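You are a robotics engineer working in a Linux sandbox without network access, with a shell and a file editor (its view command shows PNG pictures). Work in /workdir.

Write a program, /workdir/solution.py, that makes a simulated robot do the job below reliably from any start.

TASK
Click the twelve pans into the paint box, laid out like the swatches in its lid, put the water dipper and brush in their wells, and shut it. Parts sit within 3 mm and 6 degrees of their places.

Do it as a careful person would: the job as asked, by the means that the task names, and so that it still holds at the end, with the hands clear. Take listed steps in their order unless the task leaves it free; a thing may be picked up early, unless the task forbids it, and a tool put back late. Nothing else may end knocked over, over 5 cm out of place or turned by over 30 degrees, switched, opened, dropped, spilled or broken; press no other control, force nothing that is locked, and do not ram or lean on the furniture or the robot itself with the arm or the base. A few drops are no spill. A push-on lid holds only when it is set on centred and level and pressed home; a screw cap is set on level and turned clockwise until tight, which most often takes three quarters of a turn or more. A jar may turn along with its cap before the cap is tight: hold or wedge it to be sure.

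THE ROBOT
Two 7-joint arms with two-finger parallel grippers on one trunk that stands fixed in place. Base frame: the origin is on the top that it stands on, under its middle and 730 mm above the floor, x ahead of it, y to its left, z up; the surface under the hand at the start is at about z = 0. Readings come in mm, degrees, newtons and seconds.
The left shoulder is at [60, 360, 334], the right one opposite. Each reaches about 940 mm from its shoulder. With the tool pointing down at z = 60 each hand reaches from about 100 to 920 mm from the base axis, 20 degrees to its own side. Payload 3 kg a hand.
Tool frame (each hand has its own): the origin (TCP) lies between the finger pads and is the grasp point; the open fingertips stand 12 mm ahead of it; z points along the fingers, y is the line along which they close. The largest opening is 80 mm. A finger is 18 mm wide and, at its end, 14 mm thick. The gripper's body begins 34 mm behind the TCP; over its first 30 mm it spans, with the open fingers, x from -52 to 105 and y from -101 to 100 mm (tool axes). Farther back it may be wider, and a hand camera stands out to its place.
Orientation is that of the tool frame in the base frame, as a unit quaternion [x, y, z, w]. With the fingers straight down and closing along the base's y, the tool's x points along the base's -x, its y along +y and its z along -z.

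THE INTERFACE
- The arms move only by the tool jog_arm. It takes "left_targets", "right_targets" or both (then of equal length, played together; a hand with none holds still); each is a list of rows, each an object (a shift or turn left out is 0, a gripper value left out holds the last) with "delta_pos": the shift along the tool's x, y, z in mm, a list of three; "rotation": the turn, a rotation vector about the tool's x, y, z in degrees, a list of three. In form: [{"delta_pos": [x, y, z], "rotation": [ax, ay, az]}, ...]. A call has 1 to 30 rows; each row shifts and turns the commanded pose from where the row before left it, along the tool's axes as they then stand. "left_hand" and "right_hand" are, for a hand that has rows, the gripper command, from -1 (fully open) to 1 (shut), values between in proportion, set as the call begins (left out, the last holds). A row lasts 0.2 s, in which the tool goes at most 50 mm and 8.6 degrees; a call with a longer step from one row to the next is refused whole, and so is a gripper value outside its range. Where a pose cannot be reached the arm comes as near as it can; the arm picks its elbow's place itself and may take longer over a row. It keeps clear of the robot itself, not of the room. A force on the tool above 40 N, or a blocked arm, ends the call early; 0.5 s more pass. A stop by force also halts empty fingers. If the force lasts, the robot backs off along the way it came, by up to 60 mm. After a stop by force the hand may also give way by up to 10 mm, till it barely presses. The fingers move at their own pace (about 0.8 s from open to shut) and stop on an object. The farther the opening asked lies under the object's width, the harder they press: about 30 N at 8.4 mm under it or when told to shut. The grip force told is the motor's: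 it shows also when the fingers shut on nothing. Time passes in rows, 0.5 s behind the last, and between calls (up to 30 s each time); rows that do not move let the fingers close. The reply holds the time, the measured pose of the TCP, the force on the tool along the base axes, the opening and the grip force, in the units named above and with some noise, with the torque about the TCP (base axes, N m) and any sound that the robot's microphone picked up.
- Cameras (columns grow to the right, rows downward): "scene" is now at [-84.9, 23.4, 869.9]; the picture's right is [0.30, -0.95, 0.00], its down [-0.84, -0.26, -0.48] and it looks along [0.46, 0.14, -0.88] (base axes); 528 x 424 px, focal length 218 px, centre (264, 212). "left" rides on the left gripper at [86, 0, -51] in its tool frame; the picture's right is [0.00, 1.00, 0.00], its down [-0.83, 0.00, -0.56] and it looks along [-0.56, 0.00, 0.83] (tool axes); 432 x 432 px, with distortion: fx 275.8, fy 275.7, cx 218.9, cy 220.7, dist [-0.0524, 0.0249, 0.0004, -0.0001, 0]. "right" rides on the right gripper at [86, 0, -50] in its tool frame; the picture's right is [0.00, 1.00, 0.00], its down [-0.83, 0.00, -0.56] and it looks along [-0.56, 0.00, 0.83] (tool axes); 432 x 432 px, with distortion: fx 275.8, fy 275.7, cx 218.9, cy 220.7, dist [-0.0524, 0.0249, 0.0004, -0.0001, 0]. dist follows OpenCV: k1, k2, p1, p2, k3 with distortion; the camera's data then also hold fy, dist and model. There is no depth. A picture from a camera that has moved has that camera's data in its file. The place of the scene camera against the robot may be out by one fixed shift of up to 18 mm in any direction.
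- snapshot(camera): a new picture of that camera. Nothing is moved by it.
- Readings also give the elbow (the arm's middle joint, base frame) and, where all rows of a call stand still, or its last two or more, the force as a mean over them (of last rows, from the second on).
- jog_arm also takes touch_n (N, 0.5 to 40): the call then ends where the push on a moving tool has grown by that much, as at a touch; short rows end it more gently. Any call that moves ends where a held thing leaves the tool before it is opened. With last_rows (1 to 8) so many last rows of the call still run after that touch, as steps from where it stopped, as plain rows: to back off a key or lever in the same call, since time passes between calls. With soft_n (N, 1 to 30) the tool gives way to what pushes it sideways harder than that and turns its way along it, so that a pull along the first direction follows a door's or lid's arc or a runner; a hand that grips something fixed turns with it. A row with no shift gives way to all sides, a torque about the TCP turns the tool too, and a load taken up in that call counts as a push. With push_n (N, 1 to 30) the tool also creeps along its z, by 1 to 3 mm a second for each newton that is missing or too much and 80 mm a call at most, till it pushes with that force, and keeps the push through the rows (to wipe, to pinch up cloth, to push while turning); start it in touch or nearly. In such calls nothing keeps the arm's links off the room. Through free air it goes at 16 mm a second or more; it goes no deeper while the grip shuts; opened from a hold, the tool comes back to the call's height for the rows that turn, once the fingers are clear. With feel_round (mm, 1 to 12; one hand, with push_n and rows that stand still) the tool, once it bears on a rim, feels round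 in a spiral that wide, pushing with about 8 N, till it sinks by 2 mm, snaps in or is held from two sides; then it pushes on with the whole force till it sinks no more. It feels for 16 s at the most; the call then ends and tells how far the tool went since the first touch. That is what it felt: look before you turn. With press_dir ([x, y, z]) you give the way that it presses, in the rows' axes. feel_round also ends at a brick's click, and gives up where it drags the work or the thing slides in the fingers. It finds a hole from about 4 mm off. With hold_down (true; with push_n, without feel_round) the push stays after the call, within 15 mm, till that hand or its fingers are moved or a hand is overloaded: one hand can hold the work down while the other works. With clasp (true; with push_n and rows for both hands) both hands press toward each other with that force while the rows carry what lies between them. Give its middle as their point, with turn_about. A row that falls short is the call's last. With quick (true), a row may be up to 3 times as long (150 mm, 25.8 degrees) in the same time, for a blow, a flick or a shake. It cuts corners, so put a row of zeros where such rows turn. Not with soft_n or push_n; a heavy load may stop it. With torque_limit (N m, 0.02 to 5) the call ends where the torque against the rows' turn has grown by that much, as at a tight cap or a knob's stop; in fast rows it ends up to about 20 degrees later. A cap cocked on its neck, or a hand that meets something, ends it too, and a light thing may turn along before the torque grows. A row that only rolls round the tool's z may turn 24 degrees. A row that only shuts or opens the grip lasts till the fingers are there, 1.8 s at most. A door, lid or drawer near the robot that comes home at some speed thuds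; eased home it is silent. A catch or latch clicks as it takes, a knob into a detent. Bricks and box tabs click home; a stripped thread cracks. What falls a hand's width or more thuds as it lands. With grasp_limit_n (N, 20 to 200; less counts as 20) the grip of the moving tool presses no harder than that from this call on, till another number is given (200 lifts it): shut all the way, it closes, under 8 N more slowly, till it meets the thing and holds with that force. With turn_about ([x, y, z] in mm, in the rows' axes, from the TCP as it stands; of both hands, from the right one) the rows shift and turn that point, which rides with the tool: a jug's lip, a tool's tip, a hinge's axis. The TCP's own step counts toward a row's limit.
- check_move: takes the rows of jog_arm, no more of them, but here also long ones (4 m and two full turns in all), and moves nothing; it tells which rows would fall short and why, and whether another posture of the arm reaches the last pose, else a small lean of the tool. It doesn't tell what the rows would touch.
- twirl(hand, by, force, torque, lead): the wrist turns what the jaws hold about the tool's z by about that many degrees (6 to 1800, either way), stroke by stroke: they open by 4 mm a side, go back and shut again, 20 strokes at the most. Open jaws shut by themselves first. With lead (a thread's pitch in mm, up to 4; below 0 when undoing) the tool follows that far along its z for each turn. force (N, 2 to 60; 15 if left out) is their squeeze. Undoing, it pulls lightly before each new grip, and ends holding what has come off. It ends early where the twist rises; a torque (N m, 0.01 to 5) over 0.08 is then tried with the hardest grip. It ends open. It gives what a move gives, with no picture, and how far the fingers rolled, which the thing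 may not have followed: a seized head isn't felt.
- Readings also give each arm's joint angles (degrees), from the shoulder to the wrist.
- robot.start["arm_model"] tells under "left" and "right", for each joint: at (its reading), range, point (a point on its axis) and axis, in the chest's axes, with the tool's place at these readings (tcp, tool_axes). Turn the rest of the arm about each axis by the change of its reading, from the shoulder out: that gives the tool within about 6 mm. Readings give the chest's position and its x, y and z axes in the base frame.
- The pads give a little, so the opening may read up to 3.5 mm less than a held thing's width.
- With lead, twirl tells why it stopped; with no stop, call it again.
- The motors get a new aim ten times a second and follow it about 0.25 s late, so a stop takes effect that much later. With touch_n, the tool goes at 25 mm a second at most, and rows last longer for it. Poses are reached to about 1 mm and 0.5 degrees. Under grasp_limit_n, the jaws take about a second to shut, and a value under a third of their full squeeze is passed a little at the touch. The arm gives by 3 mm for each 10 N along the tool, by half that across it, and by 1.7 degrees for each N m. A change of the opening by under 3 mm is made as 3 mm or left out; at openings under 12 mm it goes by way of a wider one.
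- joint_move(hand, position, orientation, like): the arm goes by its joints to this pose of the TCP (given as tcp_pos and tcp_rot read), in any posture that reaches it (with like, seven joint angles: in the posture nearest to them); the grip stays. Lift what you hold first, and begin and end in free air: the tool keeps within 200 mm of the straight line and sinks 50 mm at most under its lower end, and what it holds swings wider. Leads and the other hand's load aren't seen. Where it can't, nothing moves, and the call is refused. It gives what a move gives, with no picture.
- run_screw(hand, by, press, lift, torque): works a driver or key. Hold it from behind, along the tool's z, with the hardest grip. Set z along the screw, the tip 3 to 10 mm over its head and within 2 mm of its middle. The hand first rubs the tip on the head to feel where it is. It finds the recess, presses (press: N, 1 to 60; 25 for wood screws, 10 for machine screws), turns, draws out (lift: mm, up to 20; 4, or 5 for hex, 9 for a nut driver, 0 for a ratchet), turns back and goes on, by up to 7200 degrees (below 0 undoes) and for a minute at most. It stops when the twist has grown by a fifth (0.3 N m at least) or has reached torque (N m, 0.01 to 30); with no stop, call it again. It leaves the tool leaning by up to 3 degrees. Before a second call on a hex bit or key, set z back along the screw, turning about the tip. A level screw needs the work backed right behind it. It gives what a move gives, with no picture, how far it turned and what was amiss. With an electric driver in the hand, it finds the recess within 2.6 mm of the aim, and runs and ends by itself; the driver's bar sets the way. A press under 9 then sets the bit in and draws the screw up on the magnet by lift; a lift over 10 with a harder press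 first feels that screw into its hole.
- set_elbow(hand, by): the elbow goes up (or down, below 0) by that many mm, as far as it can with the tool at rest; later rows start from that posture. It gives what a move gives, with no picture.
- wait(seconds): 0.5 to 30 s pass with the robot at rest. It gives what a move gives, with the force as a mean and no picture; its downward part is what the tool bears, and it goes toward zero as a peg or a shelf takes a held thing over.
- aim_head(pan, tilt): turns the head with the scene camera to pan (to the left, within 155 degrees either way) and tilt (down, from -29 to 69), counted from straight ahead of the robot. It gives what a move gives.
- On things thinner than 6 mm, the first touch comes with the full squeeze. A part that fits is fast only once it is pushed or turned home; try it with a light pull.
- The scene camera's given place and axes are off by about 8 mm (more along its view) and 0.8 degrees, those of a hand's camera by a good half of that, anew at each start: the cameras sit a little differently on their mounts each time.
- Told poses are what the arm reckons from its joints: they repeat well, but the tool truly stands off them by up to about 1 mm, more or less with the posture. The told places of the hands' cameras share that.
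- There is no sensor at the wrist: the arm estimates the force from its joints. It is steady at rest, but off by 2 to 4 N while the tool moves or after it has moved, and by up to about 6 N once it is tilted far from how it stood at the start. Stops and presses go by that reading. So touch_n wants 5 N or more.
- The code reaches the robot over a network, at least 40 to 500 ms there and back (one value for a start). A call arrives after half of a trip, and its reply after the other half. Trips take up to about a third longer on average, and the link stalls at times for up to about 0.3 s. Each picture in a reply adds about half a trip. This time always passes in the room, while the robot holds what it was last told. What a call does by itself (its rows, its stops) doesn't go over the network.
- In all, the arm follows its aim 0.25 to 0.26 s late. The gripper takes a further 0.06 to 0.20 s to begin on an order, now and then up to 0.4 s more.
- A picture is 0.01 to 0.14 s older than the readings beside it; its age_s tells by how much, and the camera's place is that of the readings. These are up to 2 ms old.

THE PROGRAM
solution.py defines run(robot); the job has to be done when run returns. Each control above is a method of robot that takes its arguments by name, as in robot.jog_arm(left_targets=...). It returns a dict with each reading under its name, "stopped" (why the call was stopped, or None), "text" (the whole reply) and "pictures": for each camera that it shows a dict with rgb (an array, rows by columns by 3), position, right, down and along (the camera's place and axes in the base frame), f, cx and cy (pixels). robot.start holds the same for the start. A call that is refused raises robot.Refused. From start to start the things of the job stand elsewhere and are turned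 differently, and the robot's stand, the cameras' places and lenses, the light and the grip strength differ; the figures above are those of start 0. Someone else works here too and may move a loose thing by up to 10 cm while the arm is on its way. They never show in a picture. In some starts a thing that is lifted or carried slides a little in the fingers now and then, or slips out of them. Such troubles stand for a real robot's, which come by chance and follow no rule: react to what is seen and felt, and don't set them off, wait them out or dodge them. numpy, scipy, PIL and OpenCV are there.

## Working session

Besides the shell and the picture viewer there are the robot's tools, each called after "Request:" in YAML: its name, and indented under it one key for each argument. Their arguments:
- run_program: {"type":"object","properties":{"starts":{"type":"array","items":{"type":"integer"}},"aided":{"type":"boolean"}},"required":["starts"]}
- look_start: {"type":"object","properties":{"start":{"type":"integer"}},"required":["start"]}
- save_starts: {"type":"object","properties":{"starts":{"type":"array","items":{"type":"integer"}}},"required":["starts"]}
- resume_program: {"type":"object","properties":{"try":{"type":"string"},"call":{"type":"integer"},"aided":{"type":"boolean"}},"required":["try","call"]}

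Start 0 reads:
t: 0.0
left_tcp_pos: [382.6, 470.5, 297.4]
left_tcp_rot: [-0.001, 1.0, 0.0, 0.001]
left_wrist_force: [0.0, 0.0, 0.0]
left_wrist_torque: [0.0, 0.0, 0.0]
left_opening: 80.1
left_gripper_force: 0.1
left_joint angles: [-19.7, -35.4, 0.8, 157.7, 0.6, 57.7, -19.3]
left_elbow: [-49.1, 320.1, 639.1]
right_tcp_pos: [570.2, -39.2, 273.2]
right_tcp_rot: [0.0, 1.0, 0.0, 0.0]
right_wrist_force: [0.0, 0.0, 0.0]
right_wrist_torque: [0.0, 0.0, 0.0]
right_opening: 80.1
right_gripper_force: 0.2
right_joint angles: [27.0, 12.6, 5.5, 111.1, -1.4, 56.4, 33.1]
right_elbow: [189.0, -285.0, 624.9]
chest position: [0.0, -0.2, 334.0]
chest axes: [[1.0, 0.0004, 0.0], [-0.0004, 1.0, 0.0], [0.0, 0.0, 1.0]]
head pan, tilt: [17.3, 61.4]
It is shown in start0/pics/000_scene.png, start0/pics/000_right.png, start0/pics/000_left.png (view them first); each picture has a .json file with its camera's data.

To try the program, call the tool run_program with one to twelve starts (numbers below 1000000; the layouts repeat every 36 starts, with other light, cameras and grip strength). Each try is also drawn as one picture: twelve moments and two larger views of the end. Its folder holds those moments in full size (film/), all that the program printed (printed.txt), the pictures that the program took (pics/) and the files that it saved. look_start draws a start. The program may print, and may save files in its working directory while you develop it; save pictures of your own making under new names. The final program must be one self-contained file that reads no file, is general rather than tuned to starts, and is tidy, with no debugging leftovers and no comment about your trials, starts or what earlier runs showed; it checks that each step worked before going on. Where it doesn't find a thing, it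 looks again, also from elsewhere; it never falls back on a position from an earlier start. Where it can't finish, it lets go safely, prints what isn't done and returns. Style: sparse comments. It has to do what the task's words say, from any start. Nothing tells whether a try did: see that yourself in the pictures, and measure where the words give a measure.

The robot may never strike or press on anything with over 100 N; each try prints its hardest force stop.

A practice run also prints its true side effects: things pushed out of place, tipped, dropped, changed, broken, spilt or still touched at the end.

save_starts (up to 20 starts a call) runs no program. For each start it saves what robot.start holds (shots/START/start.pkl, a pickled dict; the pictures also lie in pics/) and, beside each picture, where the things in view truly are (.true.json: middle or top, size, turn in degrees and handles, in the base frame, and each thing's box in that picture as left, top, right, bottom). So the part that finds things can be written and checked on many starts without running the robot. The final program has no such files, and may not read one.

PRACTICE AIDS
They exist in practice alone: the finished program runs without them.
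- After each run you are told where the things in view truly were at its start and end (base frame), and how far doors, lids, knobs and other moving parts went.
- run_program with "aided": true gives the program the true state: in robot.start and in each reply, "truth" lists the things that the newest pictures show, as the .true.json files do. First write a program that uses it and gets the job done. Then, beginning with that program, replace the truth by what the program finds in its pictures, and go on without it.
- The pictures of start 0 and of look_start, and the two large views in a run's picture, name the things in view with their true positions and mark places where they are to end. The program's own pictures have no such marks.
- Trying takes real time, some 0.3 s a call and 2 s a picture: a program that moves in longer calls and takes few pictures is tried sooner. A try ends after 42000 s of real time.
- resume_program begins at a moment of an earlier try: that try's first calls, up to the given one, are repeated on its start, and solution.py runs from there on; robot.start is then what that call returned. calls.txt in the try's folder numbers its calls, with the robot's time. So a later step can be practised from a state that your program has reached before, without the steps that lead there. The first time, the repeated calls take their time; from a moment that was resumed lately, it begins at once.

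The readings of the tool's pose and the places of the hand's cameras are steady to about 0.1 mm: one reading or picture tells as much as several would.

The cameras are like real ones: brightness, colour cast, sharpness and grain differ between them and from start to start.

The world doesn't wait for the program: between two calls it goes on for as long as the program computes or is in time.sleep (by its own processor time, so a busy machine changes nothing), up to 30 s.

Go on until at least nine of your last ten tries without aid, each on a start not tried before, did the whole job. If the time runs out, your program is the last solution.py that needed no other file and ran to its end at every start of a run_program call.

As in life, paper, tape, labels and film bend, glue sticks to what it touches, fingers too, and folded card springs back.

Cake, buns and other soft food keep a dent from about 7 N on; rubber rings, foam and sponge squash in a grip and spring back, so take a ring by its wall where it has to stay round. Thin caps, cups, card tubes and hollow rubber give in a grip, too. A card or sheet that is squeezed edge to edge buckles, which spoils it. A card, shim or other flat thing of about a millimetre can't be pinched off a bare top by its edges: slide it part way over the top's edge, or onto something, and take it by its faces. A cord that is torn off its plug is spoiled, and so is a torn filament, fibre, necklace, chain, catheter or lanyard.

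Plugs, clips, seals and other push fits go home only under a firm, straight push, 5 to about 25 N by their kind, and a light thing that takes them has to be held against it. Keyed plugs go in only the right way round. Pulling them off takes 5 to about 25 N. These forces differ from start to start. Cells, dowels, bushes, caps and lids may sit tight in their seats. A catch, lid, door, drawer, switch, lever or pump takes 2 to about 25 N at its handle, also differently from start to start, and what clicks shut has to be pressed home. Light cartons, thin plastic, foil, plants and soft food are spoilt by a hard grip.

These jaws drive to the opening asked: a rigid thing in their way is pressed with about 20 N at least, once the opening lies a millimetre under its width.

```bash
cd /workdir; ls -laR . | head -50; cat start0/pics/*.json; nproc; python3 -c "import cv2, numpy, scipy; print(cv2.__version__, numpy.__version__, scipy.__version__)"
```

```text
.:
total 16
drwxr-xr-x  4 agent agent 4096 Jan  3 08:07 .
drwxr-xr-x 22 root  root  4096 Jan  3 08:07 ..
drwxr-xr-x  2 agent agent 4096 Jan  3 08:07 pics
drwxr-xr-x  3 agent agent 4096 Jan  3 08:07 start0

./pics:
total 8
drwxr-xr-x 2 agent agent 4096 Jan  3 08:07 .
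drwxr-xr-x 4 agent agent 4096 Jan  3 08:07 ..

./start0:
total 12
drwxr-xr-x 3 agent agent 4096 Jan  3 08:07 .
drwxr-xr-x 4 agent agent 4096 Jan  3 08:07 ..
drwxr-xr-x 2 agent agent 4096 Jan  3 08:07 pics

./start0/pics:
total 880
drwxr-xr-x 2 agent agent   4096 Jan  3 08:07 .
drwxr-xr-x 3 agent agent   4096 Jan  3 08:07 ..
-rw-r--r-- 1 agent agent    270 Jan  1  1970 000_left.json
-rw-r--r-- 1 agent agent 254383 Jan  1  1970 000_left.png
-rw-r--r-- 1 agent agent    271 Jan  1  1970 000_right.json
-rw-r--r-- 1 agent agent 234337 Jan  1  1970 000_right.png
-rw-r--r-- 1 agent agent    193 Jan  1  1970 000_scene.json
-rw-r--r-- 1 agent agent 381993 Jan  1  1970 000_scene.png
{"position": [294.4, 471.1, 348.0], "right": [-0.0023, 1.0, 0.0006], "down": [0.8256, 0.0017, 0.5643], "along": [0.5643, 0.0018, -0.8256], "f": 275.8, "cx": 218.9, "cy": 220.7, "fy": 275.7, "dist": [-0.0524, 0.0249, 0.0004, -0.0001, 0], "model": "radial", "age_s": 0.05}{"position": [484.6, -39.8, 324.2], "right": [-0.0014, 1.0, 0.0005], "down": [0.8259, 0.0008, 0.5639], "along": [0.5639, 0.0012, -0.8259], "f": 275.8, "cx": 218.9, "cy": 220.7, "fy": 275.7, "dist": [-0.0524, 0.0249, 0.0004, -0.0001, 0], "model": "radial", "age_s": 0.022}{"position": [-84.9, 23.4, 869.9], "right": [0.2984, -0.9544, 0.0], "down": [-0.8381, -0.262, -0.4785], "along": [0.4567, 0.1428, -0.8781], "f": 218.1, "cx": 264.0, "cy": 212.0, "age_s": 0.026}2
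4.12.0 2.3.5 1.16.1
```

View /workdir/start0/pics/000_scene.png

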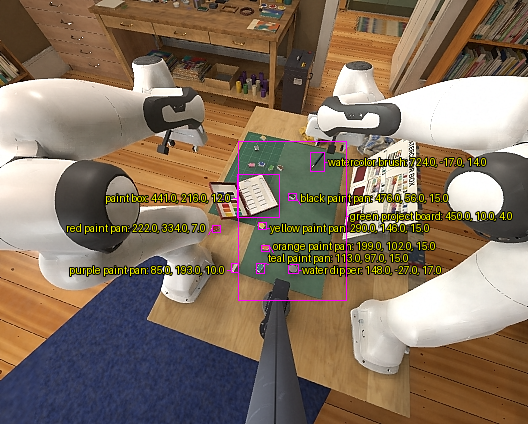

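View /workdir/start0/pics/000_right.png

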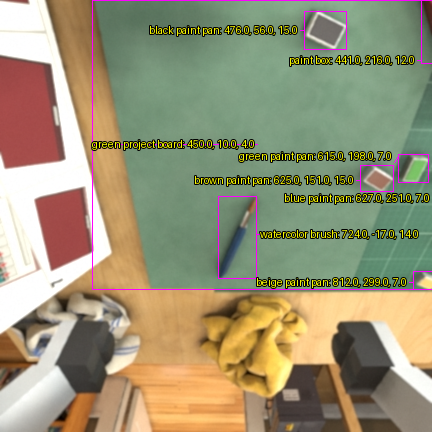

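View /workdir/start0/pics/000_left.png

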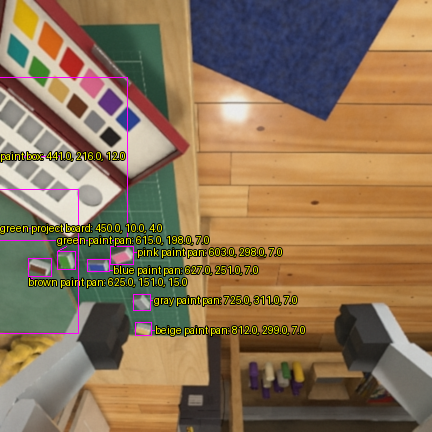

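Request:
save_starts:
  starts: [0,1,2,3,4,5,6,7,8,9,10,11,12,13,14,15,16,17]

```text
shots/0: start.pkl, pics/000_scene.true.json, pics/000_right.true.json, pics/000_left.true.json
shots/1: start.pkl, pics/000_scene.true.json, pics/000_right.true.json, pics/000_left.true.json
shots/2: start.pkl, pics/000_scene.true.json, pics/000_right.true.json, pics/000_left.true.json
shots/3: start.pkl, pics/000_scene.true.json, pics/000_right.true.json, pics/000_left.true.json
shots/4: start.pkl, pics/000_scene.true.json, pics/000_right.true.json, pics/000_left.true.json
shots/5: start.pkl, pics/000_scene.true.json, pics/000_right.true.json, pics/000_left.true.json
shots/6: start.pkl, pics/000_scene.true.json, pics/000_right.true.json, pics/000_left.true.json
shots/7: start.pkl, pics/000_scene.true.json, pics/000_right.true.json, pics/000_left.true.json
shots/8: start.pkl, pics/000_scene.true.json, pics/000_right.true.json, pics/000_left.true.json
shots/9: start.pkl, pics/000_scene.true.json, pics/000_right.true.json, pics/000_left.true.json
shots/10: start.pkl, pics/000_scene.true.json, pics/000_right.true.json, pics/000_left.true.json
shots/11: start.pkl, pics/000_scene.true.json, pics/000_right.true.json, pics/000_left.true.json
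shots/12: start.pkl, pics/000_scene.true.json, pics/000_right.true.json, pics/000_left.true.json
shots/13: start.pkl, pics/000_scene.true.json, pics/000_right.true.json, pics/000_left.true.json
shots/14: start.pkl, pics/000_scene.true.json, pics/000_right.true.json, pics/000_left.true.json
shots/15: start.pkl, pics/000_scene.true.json, pics/000_right.true.json, pics/000_left.true.json
shots/16: start.pkl, pics/000_scene.true.json, pics/000_right.true.json, pics/000_left.true.json
shots/17: start.pkl, pics/000_scene.true.json, pics/000_right.true.json, pics/000_left.true.json
```

Request:
save_starts:
  starts: [18,19,20,21,22,23,24,25,26,27,28,29,30,31,32,33,34,35]

```text
shots/18: start.pkl, pics/000_scene.true.json, pics/000_right.true.json, pics/000_left.true.json
shots/19: start.pkl, pics/000_scene.true.json, pics/000_right.true.json, pics/000_left.true.json
shots/20: start.pkl, pics/000_scene.true.json, pics/000_right.true.json, pics/000_left.true.json
shots/21: start.pkl, pics/000_scene.true.json, pics/000_right.true.json, pics/000_left.true.json
shots/22: start.pkl, pics/000_scene.true.json, pics/000_right.true.json, pics/000_left.true.json
shots/23: start.pkl, pics/000_scene.true.json, pics/000_right.true.json, pics/000_left.true.json
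shots/24: start.pkl, pics/000_scene.true.json, pics/000_right.true.json, pics/000_left.true.json
shots/25: start.pkl, pics/000_scene.true.json, pics/000_right.true.json, pics/000_left.true.json
shots/26: start.pkl, pics/000_scene.true.json, pics/000_right.true.json, pics/000_left.true.json
shots/27: start.pkl, pics/000_scene.true.json, pics/000_right.true.json, pics/000_left.true.json
shots/28: start.pkl, pics/000_scene.true.json, pics/000_right.true.json, pics/000_left.true.json
shots/29: start.pkl, pics/000_scene.true.json, pics/000_right.true.json, pics/000_left.true.json
shots/30: start.pkl, pics/000_scene.true.json, pics/000_right.true.json, pics/000_left.true.json
shots/31: start.pkl, pics/000_scene.true.json, pics/000_right.true.json, pics/000_left.true.json
shots/32: start.pkl, pics/000_scene.true.json, pics/000_right.true.json, pics/000_left.true.json
shots/33: start.pkl, pics/000_scene.true.json, pics/000_right.true.json, pics/000_left.true.json
shots/34: start.pkl, pics/000_scene.true.json, pics/000_right.true.json, pics/000_left.true.json
shots/35: start.pkl, pics/000_scene.true.json, pics/000_right.true.json, pics/000_left.true.json
```

```bash
cd /workdir; ls -la shots/0 shots/0/pics; python3 - <<'E'
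import pickle, json
d=pickle.load(open('shots/0/start.pkl','rb'))
for k,v in d.items():
    if k=='pictures':
        for c,p in v.items(): print(c,{a:(b if a!='rgb' else b.shape) for a,b in p.items()})
    else: print(k,v)
for c in ['scene','left','right']:
    print(c); print(open(f'shots/0/pics/000_{c}.true.json').read())
E
```

```text
shots/0:
total 1768
drwxr-xr-x  3 agent agent    4096 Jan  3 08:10 .
drwxr-xr-x 38 agent agent    4096 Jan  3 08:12 ..
drwxr-xr-x  2 agent agent    4096 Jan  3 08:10 pics
-rw-r--r--  1 agent agent 1796298 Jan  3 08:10 start.pkl

shots/0/pics:
total 884
drwxr-xr-x 2 agent agent   4096 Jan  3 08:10 .
drwxr-xr-x 3 agent agent   4096 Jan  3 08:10 ..
-rw-r--r-- 1 agent agent    270 Jan  1  1970 000_left.json
-rw-r--r-- 1 agent agent 254883 Jan  1  1970 000_left.png
-rw-r--r-- 1 agent agent   2492 Jan  1  1970 000_left.true.json
-rw-r--r-- 1 agent agent    271 Jan  1  1970 000_right.json
-rw-r--r-- 1 agent agent 230278 Jan  1  1970 000_right.png
-rw-r--r-- 1 agent agent   2494 Jan  1  1970 000_right.true.json
-rw-r--r-- 1 agent agent    193 Jan  1  1970 000_scene.json
-rw-r--r-- 1 agent agent 379508 Jan  1  1970 000_scene.png
-rw-r--r-- 1 agent agent   2559 Jan  1  1970 000_scene.true.json
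stopped None
text t: 0.0
left_tcp_pos: [382.6, 470.5, 297.4]
left_tcp_rot: [-0.001, 1.0, 0.0, 0.001]
left_wrist_force: [0.0, 0.0, 0.0]
left_wrist_torque: [0.0, 0.0, 0.0]
left_opening: 80.1
left_gripper_force: 0.1
left_joint angles: [-19.7, -35.4, 0.8, 157.7, 0.6, 57.7, -19.3]
left_elbow: [-49.1, 320.1, 639.1]
right_tcp_pos: [570.2, -39.2, 273.2]
right_tcp_rot: [0.0, 1.0, 0.0, 0.0]
right_wrist_force: [0.0, 0.0, 0.0]
right_wrist_torque: [0.0, 0.0, 0.0]
right_opening: 80.1
right_gripper_force: 0.2
right_joint angles: [27.0, 12.6, 5.5, 111.1, -1.4, 56.4, 33.1]
right_elbow: [189.0, -285.0, 624.9]
chest position: [0.0, -0.2, 334.0]
chest axes: [[1.0, 0.0004, 0.0], [-0.0004, 1.0, 0.0], [0.0, 0.0, 1.0]]
head pan, tilt: [17.3, 61.4]
t 0.0
left_tcp_pos [382.6, 470.5, 297.4]
left_tcp_rot [-0.001, 1.0, 0.0, 0.001]
left_wrist_force [0.0, 0.0, 0.0]
left_wrist_torque [0.0, 0.0, 0.0]
left_opening 80.1
left_gripper_force 0.1
left_joint angles [-19.7, -35.4, 0.8, 157.7, 0.6, 57.7, -19.3]
left_elbow [-49.1, 320.1, 639.1]
right_tcp_pos [570.2, -39.2, 273.2]
right_tcp_rot [0.0, 1.0, 0.0, 0.0]
right_wrist_force [0.0, 0.0, 0.0]
right_wrist_torque [0.0, 0.0, 0.0]
right_opening 80.1
right_gripper_force 0.2
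right_joint angles [27.0, 12.6, 5.5, 111.1, -1.4, 56.4, 33.1]
right_elbow [189.0, -285.0, 624.9]
chest position [0.0, -0.2, 334.0]
chest axes [[1.0, 0.0004, 0.0], [-0.0004, 1.0, 0.0], [0.0, 0.0, 1.0]]
head pan, tilt [17.3, 61.4]
scene {'position': array([-84.9,  23.4, 869.9]), 'right': array([ 0.2984, -0.9544,  0.    ]), 'down': array([-0.8381, -0.262 , -0.4785]), 'along': array([ 0.4567,  0.1428, -0.8781]), 'f': 218.1, 'cx': 264.0, 'cy': 212.0, 'age_s': 0.026, 'rgb': (424, 528, 3)}
right {'position': array([484.6, -39.8, 324.2]), 'right': array([-1.4e-03,  1.0e+00,  5.0e-04]), 'down': array([8.259e-01, 8.000e-04, 5.639e-01]), 'along': array([ 0.5639,  0.0012, -0.8259]), 'f': 275.8, 'cx': 218.9, 'cy': 220.7, 'fy': 275.7, 'dist': array([-0.0524,  0.0249,  0.0004, -0.0001,  0.    ]), 'model': 'radial', 'age_s': 0.022, 'rgb': (432, 432, 3)}
left {'position': array([294.4, 471.1, 348. ]), 'right': array([-2.3e-03,  1.0e+00,  6.0e-04]), 'down': array([0.8256, 0.0017, 0.5643]), 'along': array([ 0.5643,  0.0018, -0.8256]), 'f': 275.8, 'cx': 218.9, 'cy': 220.7, 'fy': 275.7, 'dist': array([-0.0524,  0.0249,  0.0004, -0.0001,  0.    ]), 'model': 'radial', 'age_s': 0.05, 'rgb': (432, 432, 3)}
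arm_model {'left': {'at': [-19.7, -35.43, 0.83, 157.65, 0.58, 57.72, -19.26], 'range': [[-164.0, 164.0], [-99.0, 99.0], [-164.0, 164.0], [6.0, 174.0], [-164.0, 164.0], [-33.0, 179.0], [-209.0, 119.0]], 'point': [[60.0, 360.0, 0.0], [60.0, 360.0, 0.0], [-112.5, 298.2, 257.5], [-48.8, 319.8, 305.3], [299.5, 441.1, 170.4], [299.5, 441.1, 170.4], [382.7, 470.2, 63.5]], 'axis': [[0.0, 0.0, -1.0], [-0.3371, 0.9415, 0.0], [0.5458, 0.1954, -0.8148], [-0.326, 0.9453, 0.0084], [-0.7983, -0.28, 0.5332], [-0.3311, 0.9436, -0.0002], [-0.001, -0.0001, 1.0]], 'slides': [False, False, False, False, False, False, False], 'tcp': [382.8, 470.2, -36.5], 'tool_axes': [[-1.0, -0.0012, -0.001], [-0.0012, 1.0, 0.0001], [0.001, 0.0001, -1.0]]}, 'right': {'at': [26.98, 12.6, 5.5, 111.1, -1.43, 56.36, 33.13], 'range': [[-164.0, 164.0], [-99.0, 99.0], [-164.0, 164.0], [6.0, 174.0], [-164.0, 164.0], [-33.0, 179.0], [-209.0, 119.0]], 'point': [[60.0, -360.0, 0.0], [60.0, -360.0, 0.0], [121.4, -328.7, 308.4], [189.3, -285.3, 290.5], [496.4, -87.3, 146.5], [496.4, -87.3, 146.5], [570.1, -39.2, 39.5]], 'axis': [[0.0, 0.0, 1.0], [-0.4537, 0.8912, 0.0], [0.1944, 0.099, 0.9759], [-0.5349, 0.8447, 0.0209], [0.6971, 0.4551, -0.5539], [-0.5466, 0.8374, 0.0001], [0.0001, 0.0001, -1.0]], 'slides': [False, False, False, False, False, False, False], 'tcp': [570.1, -39.2, -60.5], 'tool_axes': [[-1.0, -0.0002, -0.0001], [-0.0002, 1.0, 0.0001], [0.0001, 0.0001, -1.0]]}}
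scene
{"time_s": 0.0, "things": [{"name": "paint box", "centre": [441.0, 216.0, 12.0], "size": [200.0, 135.0, 14.0], "yaw": 39.0, "tilt": 3, "foot_top_z": [0.0, 24.0], "box": [237, 174, 279, 217]}, {"name": "water dipper", "centre": [148.0, -27.0, 17.0], "size": [34.0, 34.0, 17.0], "yaw": 91.0, "tilt": 0, "foot_top_z": [8.0, 25.0], "box": [288, 264, 298, 273]}, {"name": "watercolor brush", "centre": [724.0, -17.0, 14.0], "size": [150.0, 13.0, 11.0], "yaw": 162.0, "tilt": 0, "foot_top_z": [8.0, 19.0], "box": [310, 152, 324, 171]}, {"name": "yellow paint pan", "centre": [290.0, 146.0, 15.0], "size": [19.0, 30.0, 13.0], "yaw": 162.0, "tilt": 0, "foot_top_z": [8.0, 21.0], "box": [258, 222, 266, 229]}, {"name": "orange paint pan", "centre": [199.0, 102.0, 15.0], "size": [19.0, 30.0, 13.0], "yaw": 10.0, "tilt": 0, "foot_top_z": [8.0, 21.0], "box": [261, 245, 269, 251]}, {"name": "red paint pan", "centre": [222.0, 334.0, 7.0], "size": [19.0, 30.0, 13.0], "yaw": -132.0, "tilt": 0, "foot_top_z": [0.0, 13.0], "box": [212, 225, 220, 232]}, {"name": "pink paint pan", "centre": [603.0, 298.0, 7.0], "size": [19.0, 30.0, 13.0], "yaw": -158.0, "tilt": 0, "foot_top_z": [0.0, 13.0]}, {"name": "purple paint pan", "centre": [85.0, 193.0, 10.0], "size": [19.0, 30.0, 13.0], "yaw": -91.0, "tilt": 90, "foot_top_z": [0.0, 19.0], "box": [231, 263, 238, 272]}, {"name": "blue paint pan", "centre": [627.0, 251.0, 7.0], "size": [19.0, 30.0, 13.0], "yaw": 180.0, "tilt": 0, "foot_top_z": [0.0, 13.0]}, {"name": "teal paint pan", "centre": [113.0, 97.0, 15.0], "size": [19.0, 30.0, 13.0], "yaw": -111.0, "tilt": 0, "foot_top_z": [8.0, 21.0], "box": [256, 263, 264, 273]}, {"name": "green paint pan", "centre": [615.0, 198.0, 7.0], "size": [19.0, 30.0, 13.0], "yaw": 86.0, "tilt": 0, "foot_top_z": [0.0, 13.0]},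 {"name": "beige paint pan", "centre": [812.0, 299.0, 7.0], "size": [19.0, 30.0, 13.0], "yaw": 156.0, "tilt": 0, "foot_top_z": [0.0, 13.0]}, {"name": "brown paint pan", "centre": [625.0, 151.0, 15.0], "size": [19.0, 30.0, 13.0], "yaw": -27.0, "tilt": 0, "foot_top_z": [8.0, 21.0]}, {"name": "gray paint pan", "centre": [725.0, 311.0, 7.0], "size": [19.0, 30.0, 13.0], "yaw": -67.0, "tilt": 0, "foot_top_z": [0.0, 13.0]}, {"name": "black paint pan", "centre": [476.0, 56.0, 15.0], "size": [19.0, 30.0, 13.0], "yaw": -20.0, "tilt": 0, "foot_top_z": [8.0, 21.0], "box": [288, 193, 296, 200]}, {"name": "green project board", "centre": [450.0, 10.0, 4.0], "size": [760.0, 330.0, 8.0], "yaw": -180.0, "tilt": 0, "foot_top_z": [0.0, 8.0], "box": [238, 141, 346, 300]}]}
left
{"time_s": 0.0, "things": [{"name": "paint box", "centre": [441.0, 216.0, 12.0], "size": [200.0, 135.0, 14.0], "yaw": 39.0, "tilt": 3, "foot_top_z": [0.0, 24.0], "box": [-3, 77, 127, 240]}, {"name": "water dipper", "centre": [148.0, -27.0, 17.0], "size": [34.0, 34.0, 17.0], "yaw": 91.0, "tilt": 0, "foot_top_z": [8.0, 25.0]}, {"name": "watercolor brush", "centre": [724.0, -17.0, 14.0], "size": [150.0, 13.0, 11.0], "yaw": 162.0, "tilt": 0, "foot_top_z": [8.0, 19.0]}, {"name": "yellow paint pan", "centre": [290.0, 146.0, 15.0], "size": [19.0, 30.0, 13.0], "yaw": 162.0, "tilt": 0, "foot_top_z": [8.0, 21.0]}, {"name": "orange paint pan", "centre": [199.0, 102.0, 15.0], "size": [19.0, 30.0, 13.0], "yaw": 10.0, "tilt": 0, "foot_top_z": [8.0, 21.0]}, {"name": "red paint pan", "centre": [222.0, 334.0, 7.0], "size": [19.0, 30.0, 13.0], "yaw": -132.0, "tilt": 0, "foot_top_z": [0.0, 13.0]}, {"name": "pink paint pan", "centre": [603.0, 298.0, 7.0], "size": [19.0, 30.0, 13.0], "yaw": -158.0, "tilt": 0, "foot_top_z": [0.0, 13.0], "box":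 [110, 246, 133, 264]}, {"name": "purple paint pan", "centre": [85.0, 193.0, 10.0], "size": [19.0, 30.0, 13.0], "yaw": -91.0, "tilt": 90, "foot_top_z": [0.0, 19.0]}, {"name": "blue paint pan", "centre": [627.0, 251.0, 7.0], "size": [19.0, 30.0, 13.0], "yaw": 180.0, "tilt": 0, "foot_top_z": [0.0, 13.0], "box": [87, 259, 109, 271]}, {"name": "teal paint pan", "centre": [113.0, 97.0, 15.0], "size": [19.0, 30.0, 13.0], "yaw": -111.0, "tilt": 0, "foot_top_z": [8.0, 21.0]}, {"name": "green paint pan", "centre": [615.0, 198.0, 7.0], "size": [19.0, 30.0, 13.0], "yaw": 86.0, "tilt": 0, "foot_top_z": [0.0, 13.0], "box": [57, 251, 75, 269]}, {"name": "beige paint pan", "centre": [812.0, 299.0, 7.0], "size": [19.0, 30.0, 13.0], "yaw": 156.0, "tilt": 0, "foot_top_z": [0.0, 13.0], "box": [135, 322, 151, 335]}, {"name": "brown paint pan", "centre": [625.0, 151.0, 15.0], "size": [19.0, 30.0, 13.0], "yaw": -27.0, "tilt": 0, "foot_top_z": [8.0, 21.0], "box": [28, 258, 51, 276]}, {"name": "gray paint pan", "centre": [725.0, 311.0, 7.0], "size": [19.0, 30.0, 13.0], "yaw": -67.0, "tilt": 0, "foot_top_z": [0.0, 13.0], "box": [133, 294, 150, 310]}, {"name": "black paint pan", "centre": [476.0, 56.0, 15.0], "size": [19.0, 30.0, 13.0], "yaw": -20.0, "tilt": 0, "foot_top_z": [8.0, 21.0]}, {"name": "green project board", "centre": [450.0, 10.0, 4.0], "size": [760.0, 330.0, 8.0], "yaw": -180.0, "tilt": 0, "foot_top_z": [0.0, 8.0], "box": [-3, 189, 78, 333]}]}
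right
{"time_s": 0.0, "things": [{"name": "paint box", "centre": [441.0, 216.0, 12.0], "size": [200.0, 135.0, 14.0], "yaw": 39.0, "tilt": 3, "foot_top_z": [0.0, 24.0], "box": [421, -1, 440, 63]}, {"name": "water dipper", "centre": [148.0, -27.0, 17.0], "size": [34.0, 34.0, 17.0], "yaw": 91.0, "tilt": 0, "foot_top_z": [8.0, 25.0]}, {"name": "watercolor brush", "centre": [724.0, -17.0, 14.0], "size": [150.0, 13.0, 11.0], "yaw": 162.0, "tilt": 0, "foot_top_z": [8.0, 19.0], "box": [218, 196, 256, 278]}, {"name": "yellow paint pan", "centre": [290.0, 146.0, 15.0], "size": [19.0, 30.0, 13.0], "yaw": 162.0, "tilt": 0, "foot_top_z": [8.0, 21.0]}, {"name": "orange paint pan", "centre": [199.0, 102.0, 15.0], "size": [19.0, 30.0, 13.0], "yaw": 10.0, "tilt": 0, "foot_top_z": [8.0, 21.0]}, {"name": "red paint pan", "centre": [222.0, 334.0, 7.0], "size": [19.0, 30.0, 13.0], "yaw": -132.0, "tilt": 0, "foot_top_z": [0.0, 13.0]}, {"name": "pink paint pan", "centre": [603.0, 298.0, 7.0], "size": [19.0, 30.0, 13.0], "yaw": -158.0, "tilt": 0, "foot_top_z": [0.0, 13.0]}, {"name": "purple paint pan", "centre": [85.0, 193.0, 10.0], "size": [19.0, 30.0, 13.0], "yaw": -91.0, "tilt": 90, "foot_top_z": [0.0, 19.0]}, {"name": "blue paint pan", "centre": [627.0, 251.0, 7.0], "size": [19.0, 30.0, 13.0], "yaw": 180.0, "tilt": 0, "foot_top_z": [0.0, 13.0], "box": [433, 169, 441, 186]}, {"name": "teal paint pan", "centre": [113.0, 97.0, 15.0], "size": [19.0, 30.0, 13.0], "yaw": -111.0, "tilt": 0, "foot_top_z": [8.0, 21.0]}, {"name": "green paint pan", "centre": [615.0, 198.0, 7.0], "size": [19.0, 30.0, 13.0], "yaw": 86.0, "tilt": 0, "foot_top_z": [0.0, 13.0], "box": [398, 154, 428, 182]}, {"name": "beige paint pan", "centre": [812.0, 299.0, 7.0], "size": [19.0, 30.0, 13.0], "yaw": 156.0, "tilt": 0, "foot_top_z":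 [0.0, 13.0], "box": [413, 271, 438, 289]}, {"name": "brown paint pan", "centre": [625.0, 151.0, 15.0], "size": [19.0, 30.0, 13.0], "yaw": -27.0, "tilt": 0, "foot_top_z": [8.0, 21.0], "box": [360, 165, 393, 191]}, {"name": "gray paint pan", "centre": [725.0, 311.0, 7.0], "size": [19.0, 30.0, 13.0], "yaw": -67.0, "tilt": 0, "foot_top_z": [0.0, 13.0]}, {"name": "black paint pan", "centre": [476.0, 56.0, 15.0], "size": [19.0, 30.0, 13.0], "yaw": -20.0, "tilt": 0, "foot_top_z": [8.0, 21.0], "box": [304, 11, 346, 49]}, {"name": "green project board", "centre": [450.0, 10.0, 4.0], "size": [760.0, 330.0, 8.0], "yaw": -180.0, "tilt": 0, "foot_top_z": [0.0, 8.0], "box": [92, 0, 438, 289]}]}
```

Request:
look_start:
  start: 1

```text
t: 0.0
left_tcp_pos: [518.1, 339.6, 247.0]
left_tcp_rot: [0.0, 1.0, 0.0, 0.0]
left_wrist_force: [0.0, 0.0, 0.0]
left_wrist_torque: [0.0, 0.0, 0.0]
left_opening: 80.2
left_gripper_force: 0.1
left_joint angles: [1.2, -8.4, 1.3, 141.9, 0.3, 46.4, 2.4]
left_elbow: [95.1, 356.9, 659.1]
right_tcp_pos: [557.9, -49.5, 336.9]
right_tcp_rot: [0.0, 1.0, -0.001, 0.001]
right_wrist_force: [0.0, 0.0, 0.0]
right_wrist_torque: [0.0, 0.0, 0.0]
right_opening: 80.2
right_gripper_force: 0.0
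right_joint angles: [27.1, 6.5, 5.1, 109.7, -0.8, 63.8, 32.5]
right_elbow: [160.9, -300.0, 639.0]
chest position: [0.0, -0.1, 333.9]
chest axes: [[1.0, 0.0004, 0.0], [-0.0004, 1.0, 0.0], [0.0, 0.0, 1.0]]
head pan, tilt: [5.0, 62.9]
pictures: runs/003_start1/pics/000_scene.png, runs/003_start1/pics/000_right.png, runs/003_start1/pics/000_left.png
```

```bash
cd /workdir; python3 - <<'E'
import pickle, json
for s in range(36):
    d=pickle.load(open(f'shots/{s}/start.pkl','rb'))
    th={}
    for c in ['scene','left','right']:
        for t in json.load(open(f'shots/{s}/pics/000_{c}.true.json'))['things']:
            th[t['name']]=t
    print('==',s,d['left_tcp_pos'],d['right_tcp_pos'],d['head pan, tilt'],d['chest position'], d['pictures']['scene']['f'], d['pictures']['left']['f'])
    for n,t in th.items():
        if 'pan' in n and t['tilt']<2: continue
        print('   ',n,t['centre'],t['size'],t['yaw'],t['tilt'],t['foot_top_z'],[k for k in t if k not in('name','centre','size','yaw','tilt','foot_top_z','box')])
    print('    ',' '.join(f"{n.split()[0]}({t['centre'][0]:.0f},{t['centre'][1]:.0f},{t['centre'][2]:.0f})" for n,t in th.items() if 'pan' in n), set(tuple(t['size']) for n,t in th.items() if 'pan' in n))
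E
```

```text
== 0 [382.6, 470.5, 297.4] [570.2, -39.2, 273.2] [17.3, 61.4] [0.0, -0.2, 334.0] 218.1 275.8
    paint box [441.0, 216.0, 12.0] [200.0, 135.0, 14.0] 39.0 3 [0.0, 24.0] []
    water dipper [148.0, -27.0, 17.0] [34.0, 34.0, 17.0] 91.0 0 [8.0, 25.0] []
    watercolor brush [724.0, -17.0, 14.0] [150.0, 13.0, 11.0] 162.0 0 [8.0, 19.0] []
    purple paint pan [85.0, 193.0, 10.0] [19.0, 30.0, 13.0] -91.0 90 [0.0, 19.0] []
    green project board [450.0, 10.0, 4.0] [760.0, 330.0, 8.0] -180.0 0 [0.0, 8.0] []
     yellow(290,146,15) orange(199,102,15) red(222,334,7) pink(603,298,7) purple(85,193,10) blue(627,251,7) teal(113,97,15) green(615,198,7) beige(812,299,7) brown(625,151,15) gray(725,311,7) black(476,56,15) {(19.0, 30.0, 13.0)}
== 1 [518.1, 339.6, 247.0] [557.9, -49.5, 336.9] [5.0, 62.9] [0.0, -0.1, 333.9] 271.3 275.8
    paint box [450.0, 100.0, 15.0] [200.0, 135.0, 14.0] -180.0 0 [8.0, 22.0] []
    water dipper [214.0, -91.0, 17.0] [34.0, 34.0, 17.0] -175.0 0 [8.0, 25.0] []
    watercolor brush [706.0, -66.0, 14.0] [150.0, 13.0, 11.0] -63.0 0 [8.0, 19.0] []
    purple paint pan [64.0, 57.0, 13.0] [19.0, 30.0, 13.0] -106.0 25 [0.0, 26.0] []
    green paint pan [575.0, 184.0, 12.0] [19.0, 30.0, 13.0] -167.0 21 [0.0, 24.0] []Traceback (most recent call last):
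  File "<stdin>", line 11, in <module>
KeyError: 'size'
```

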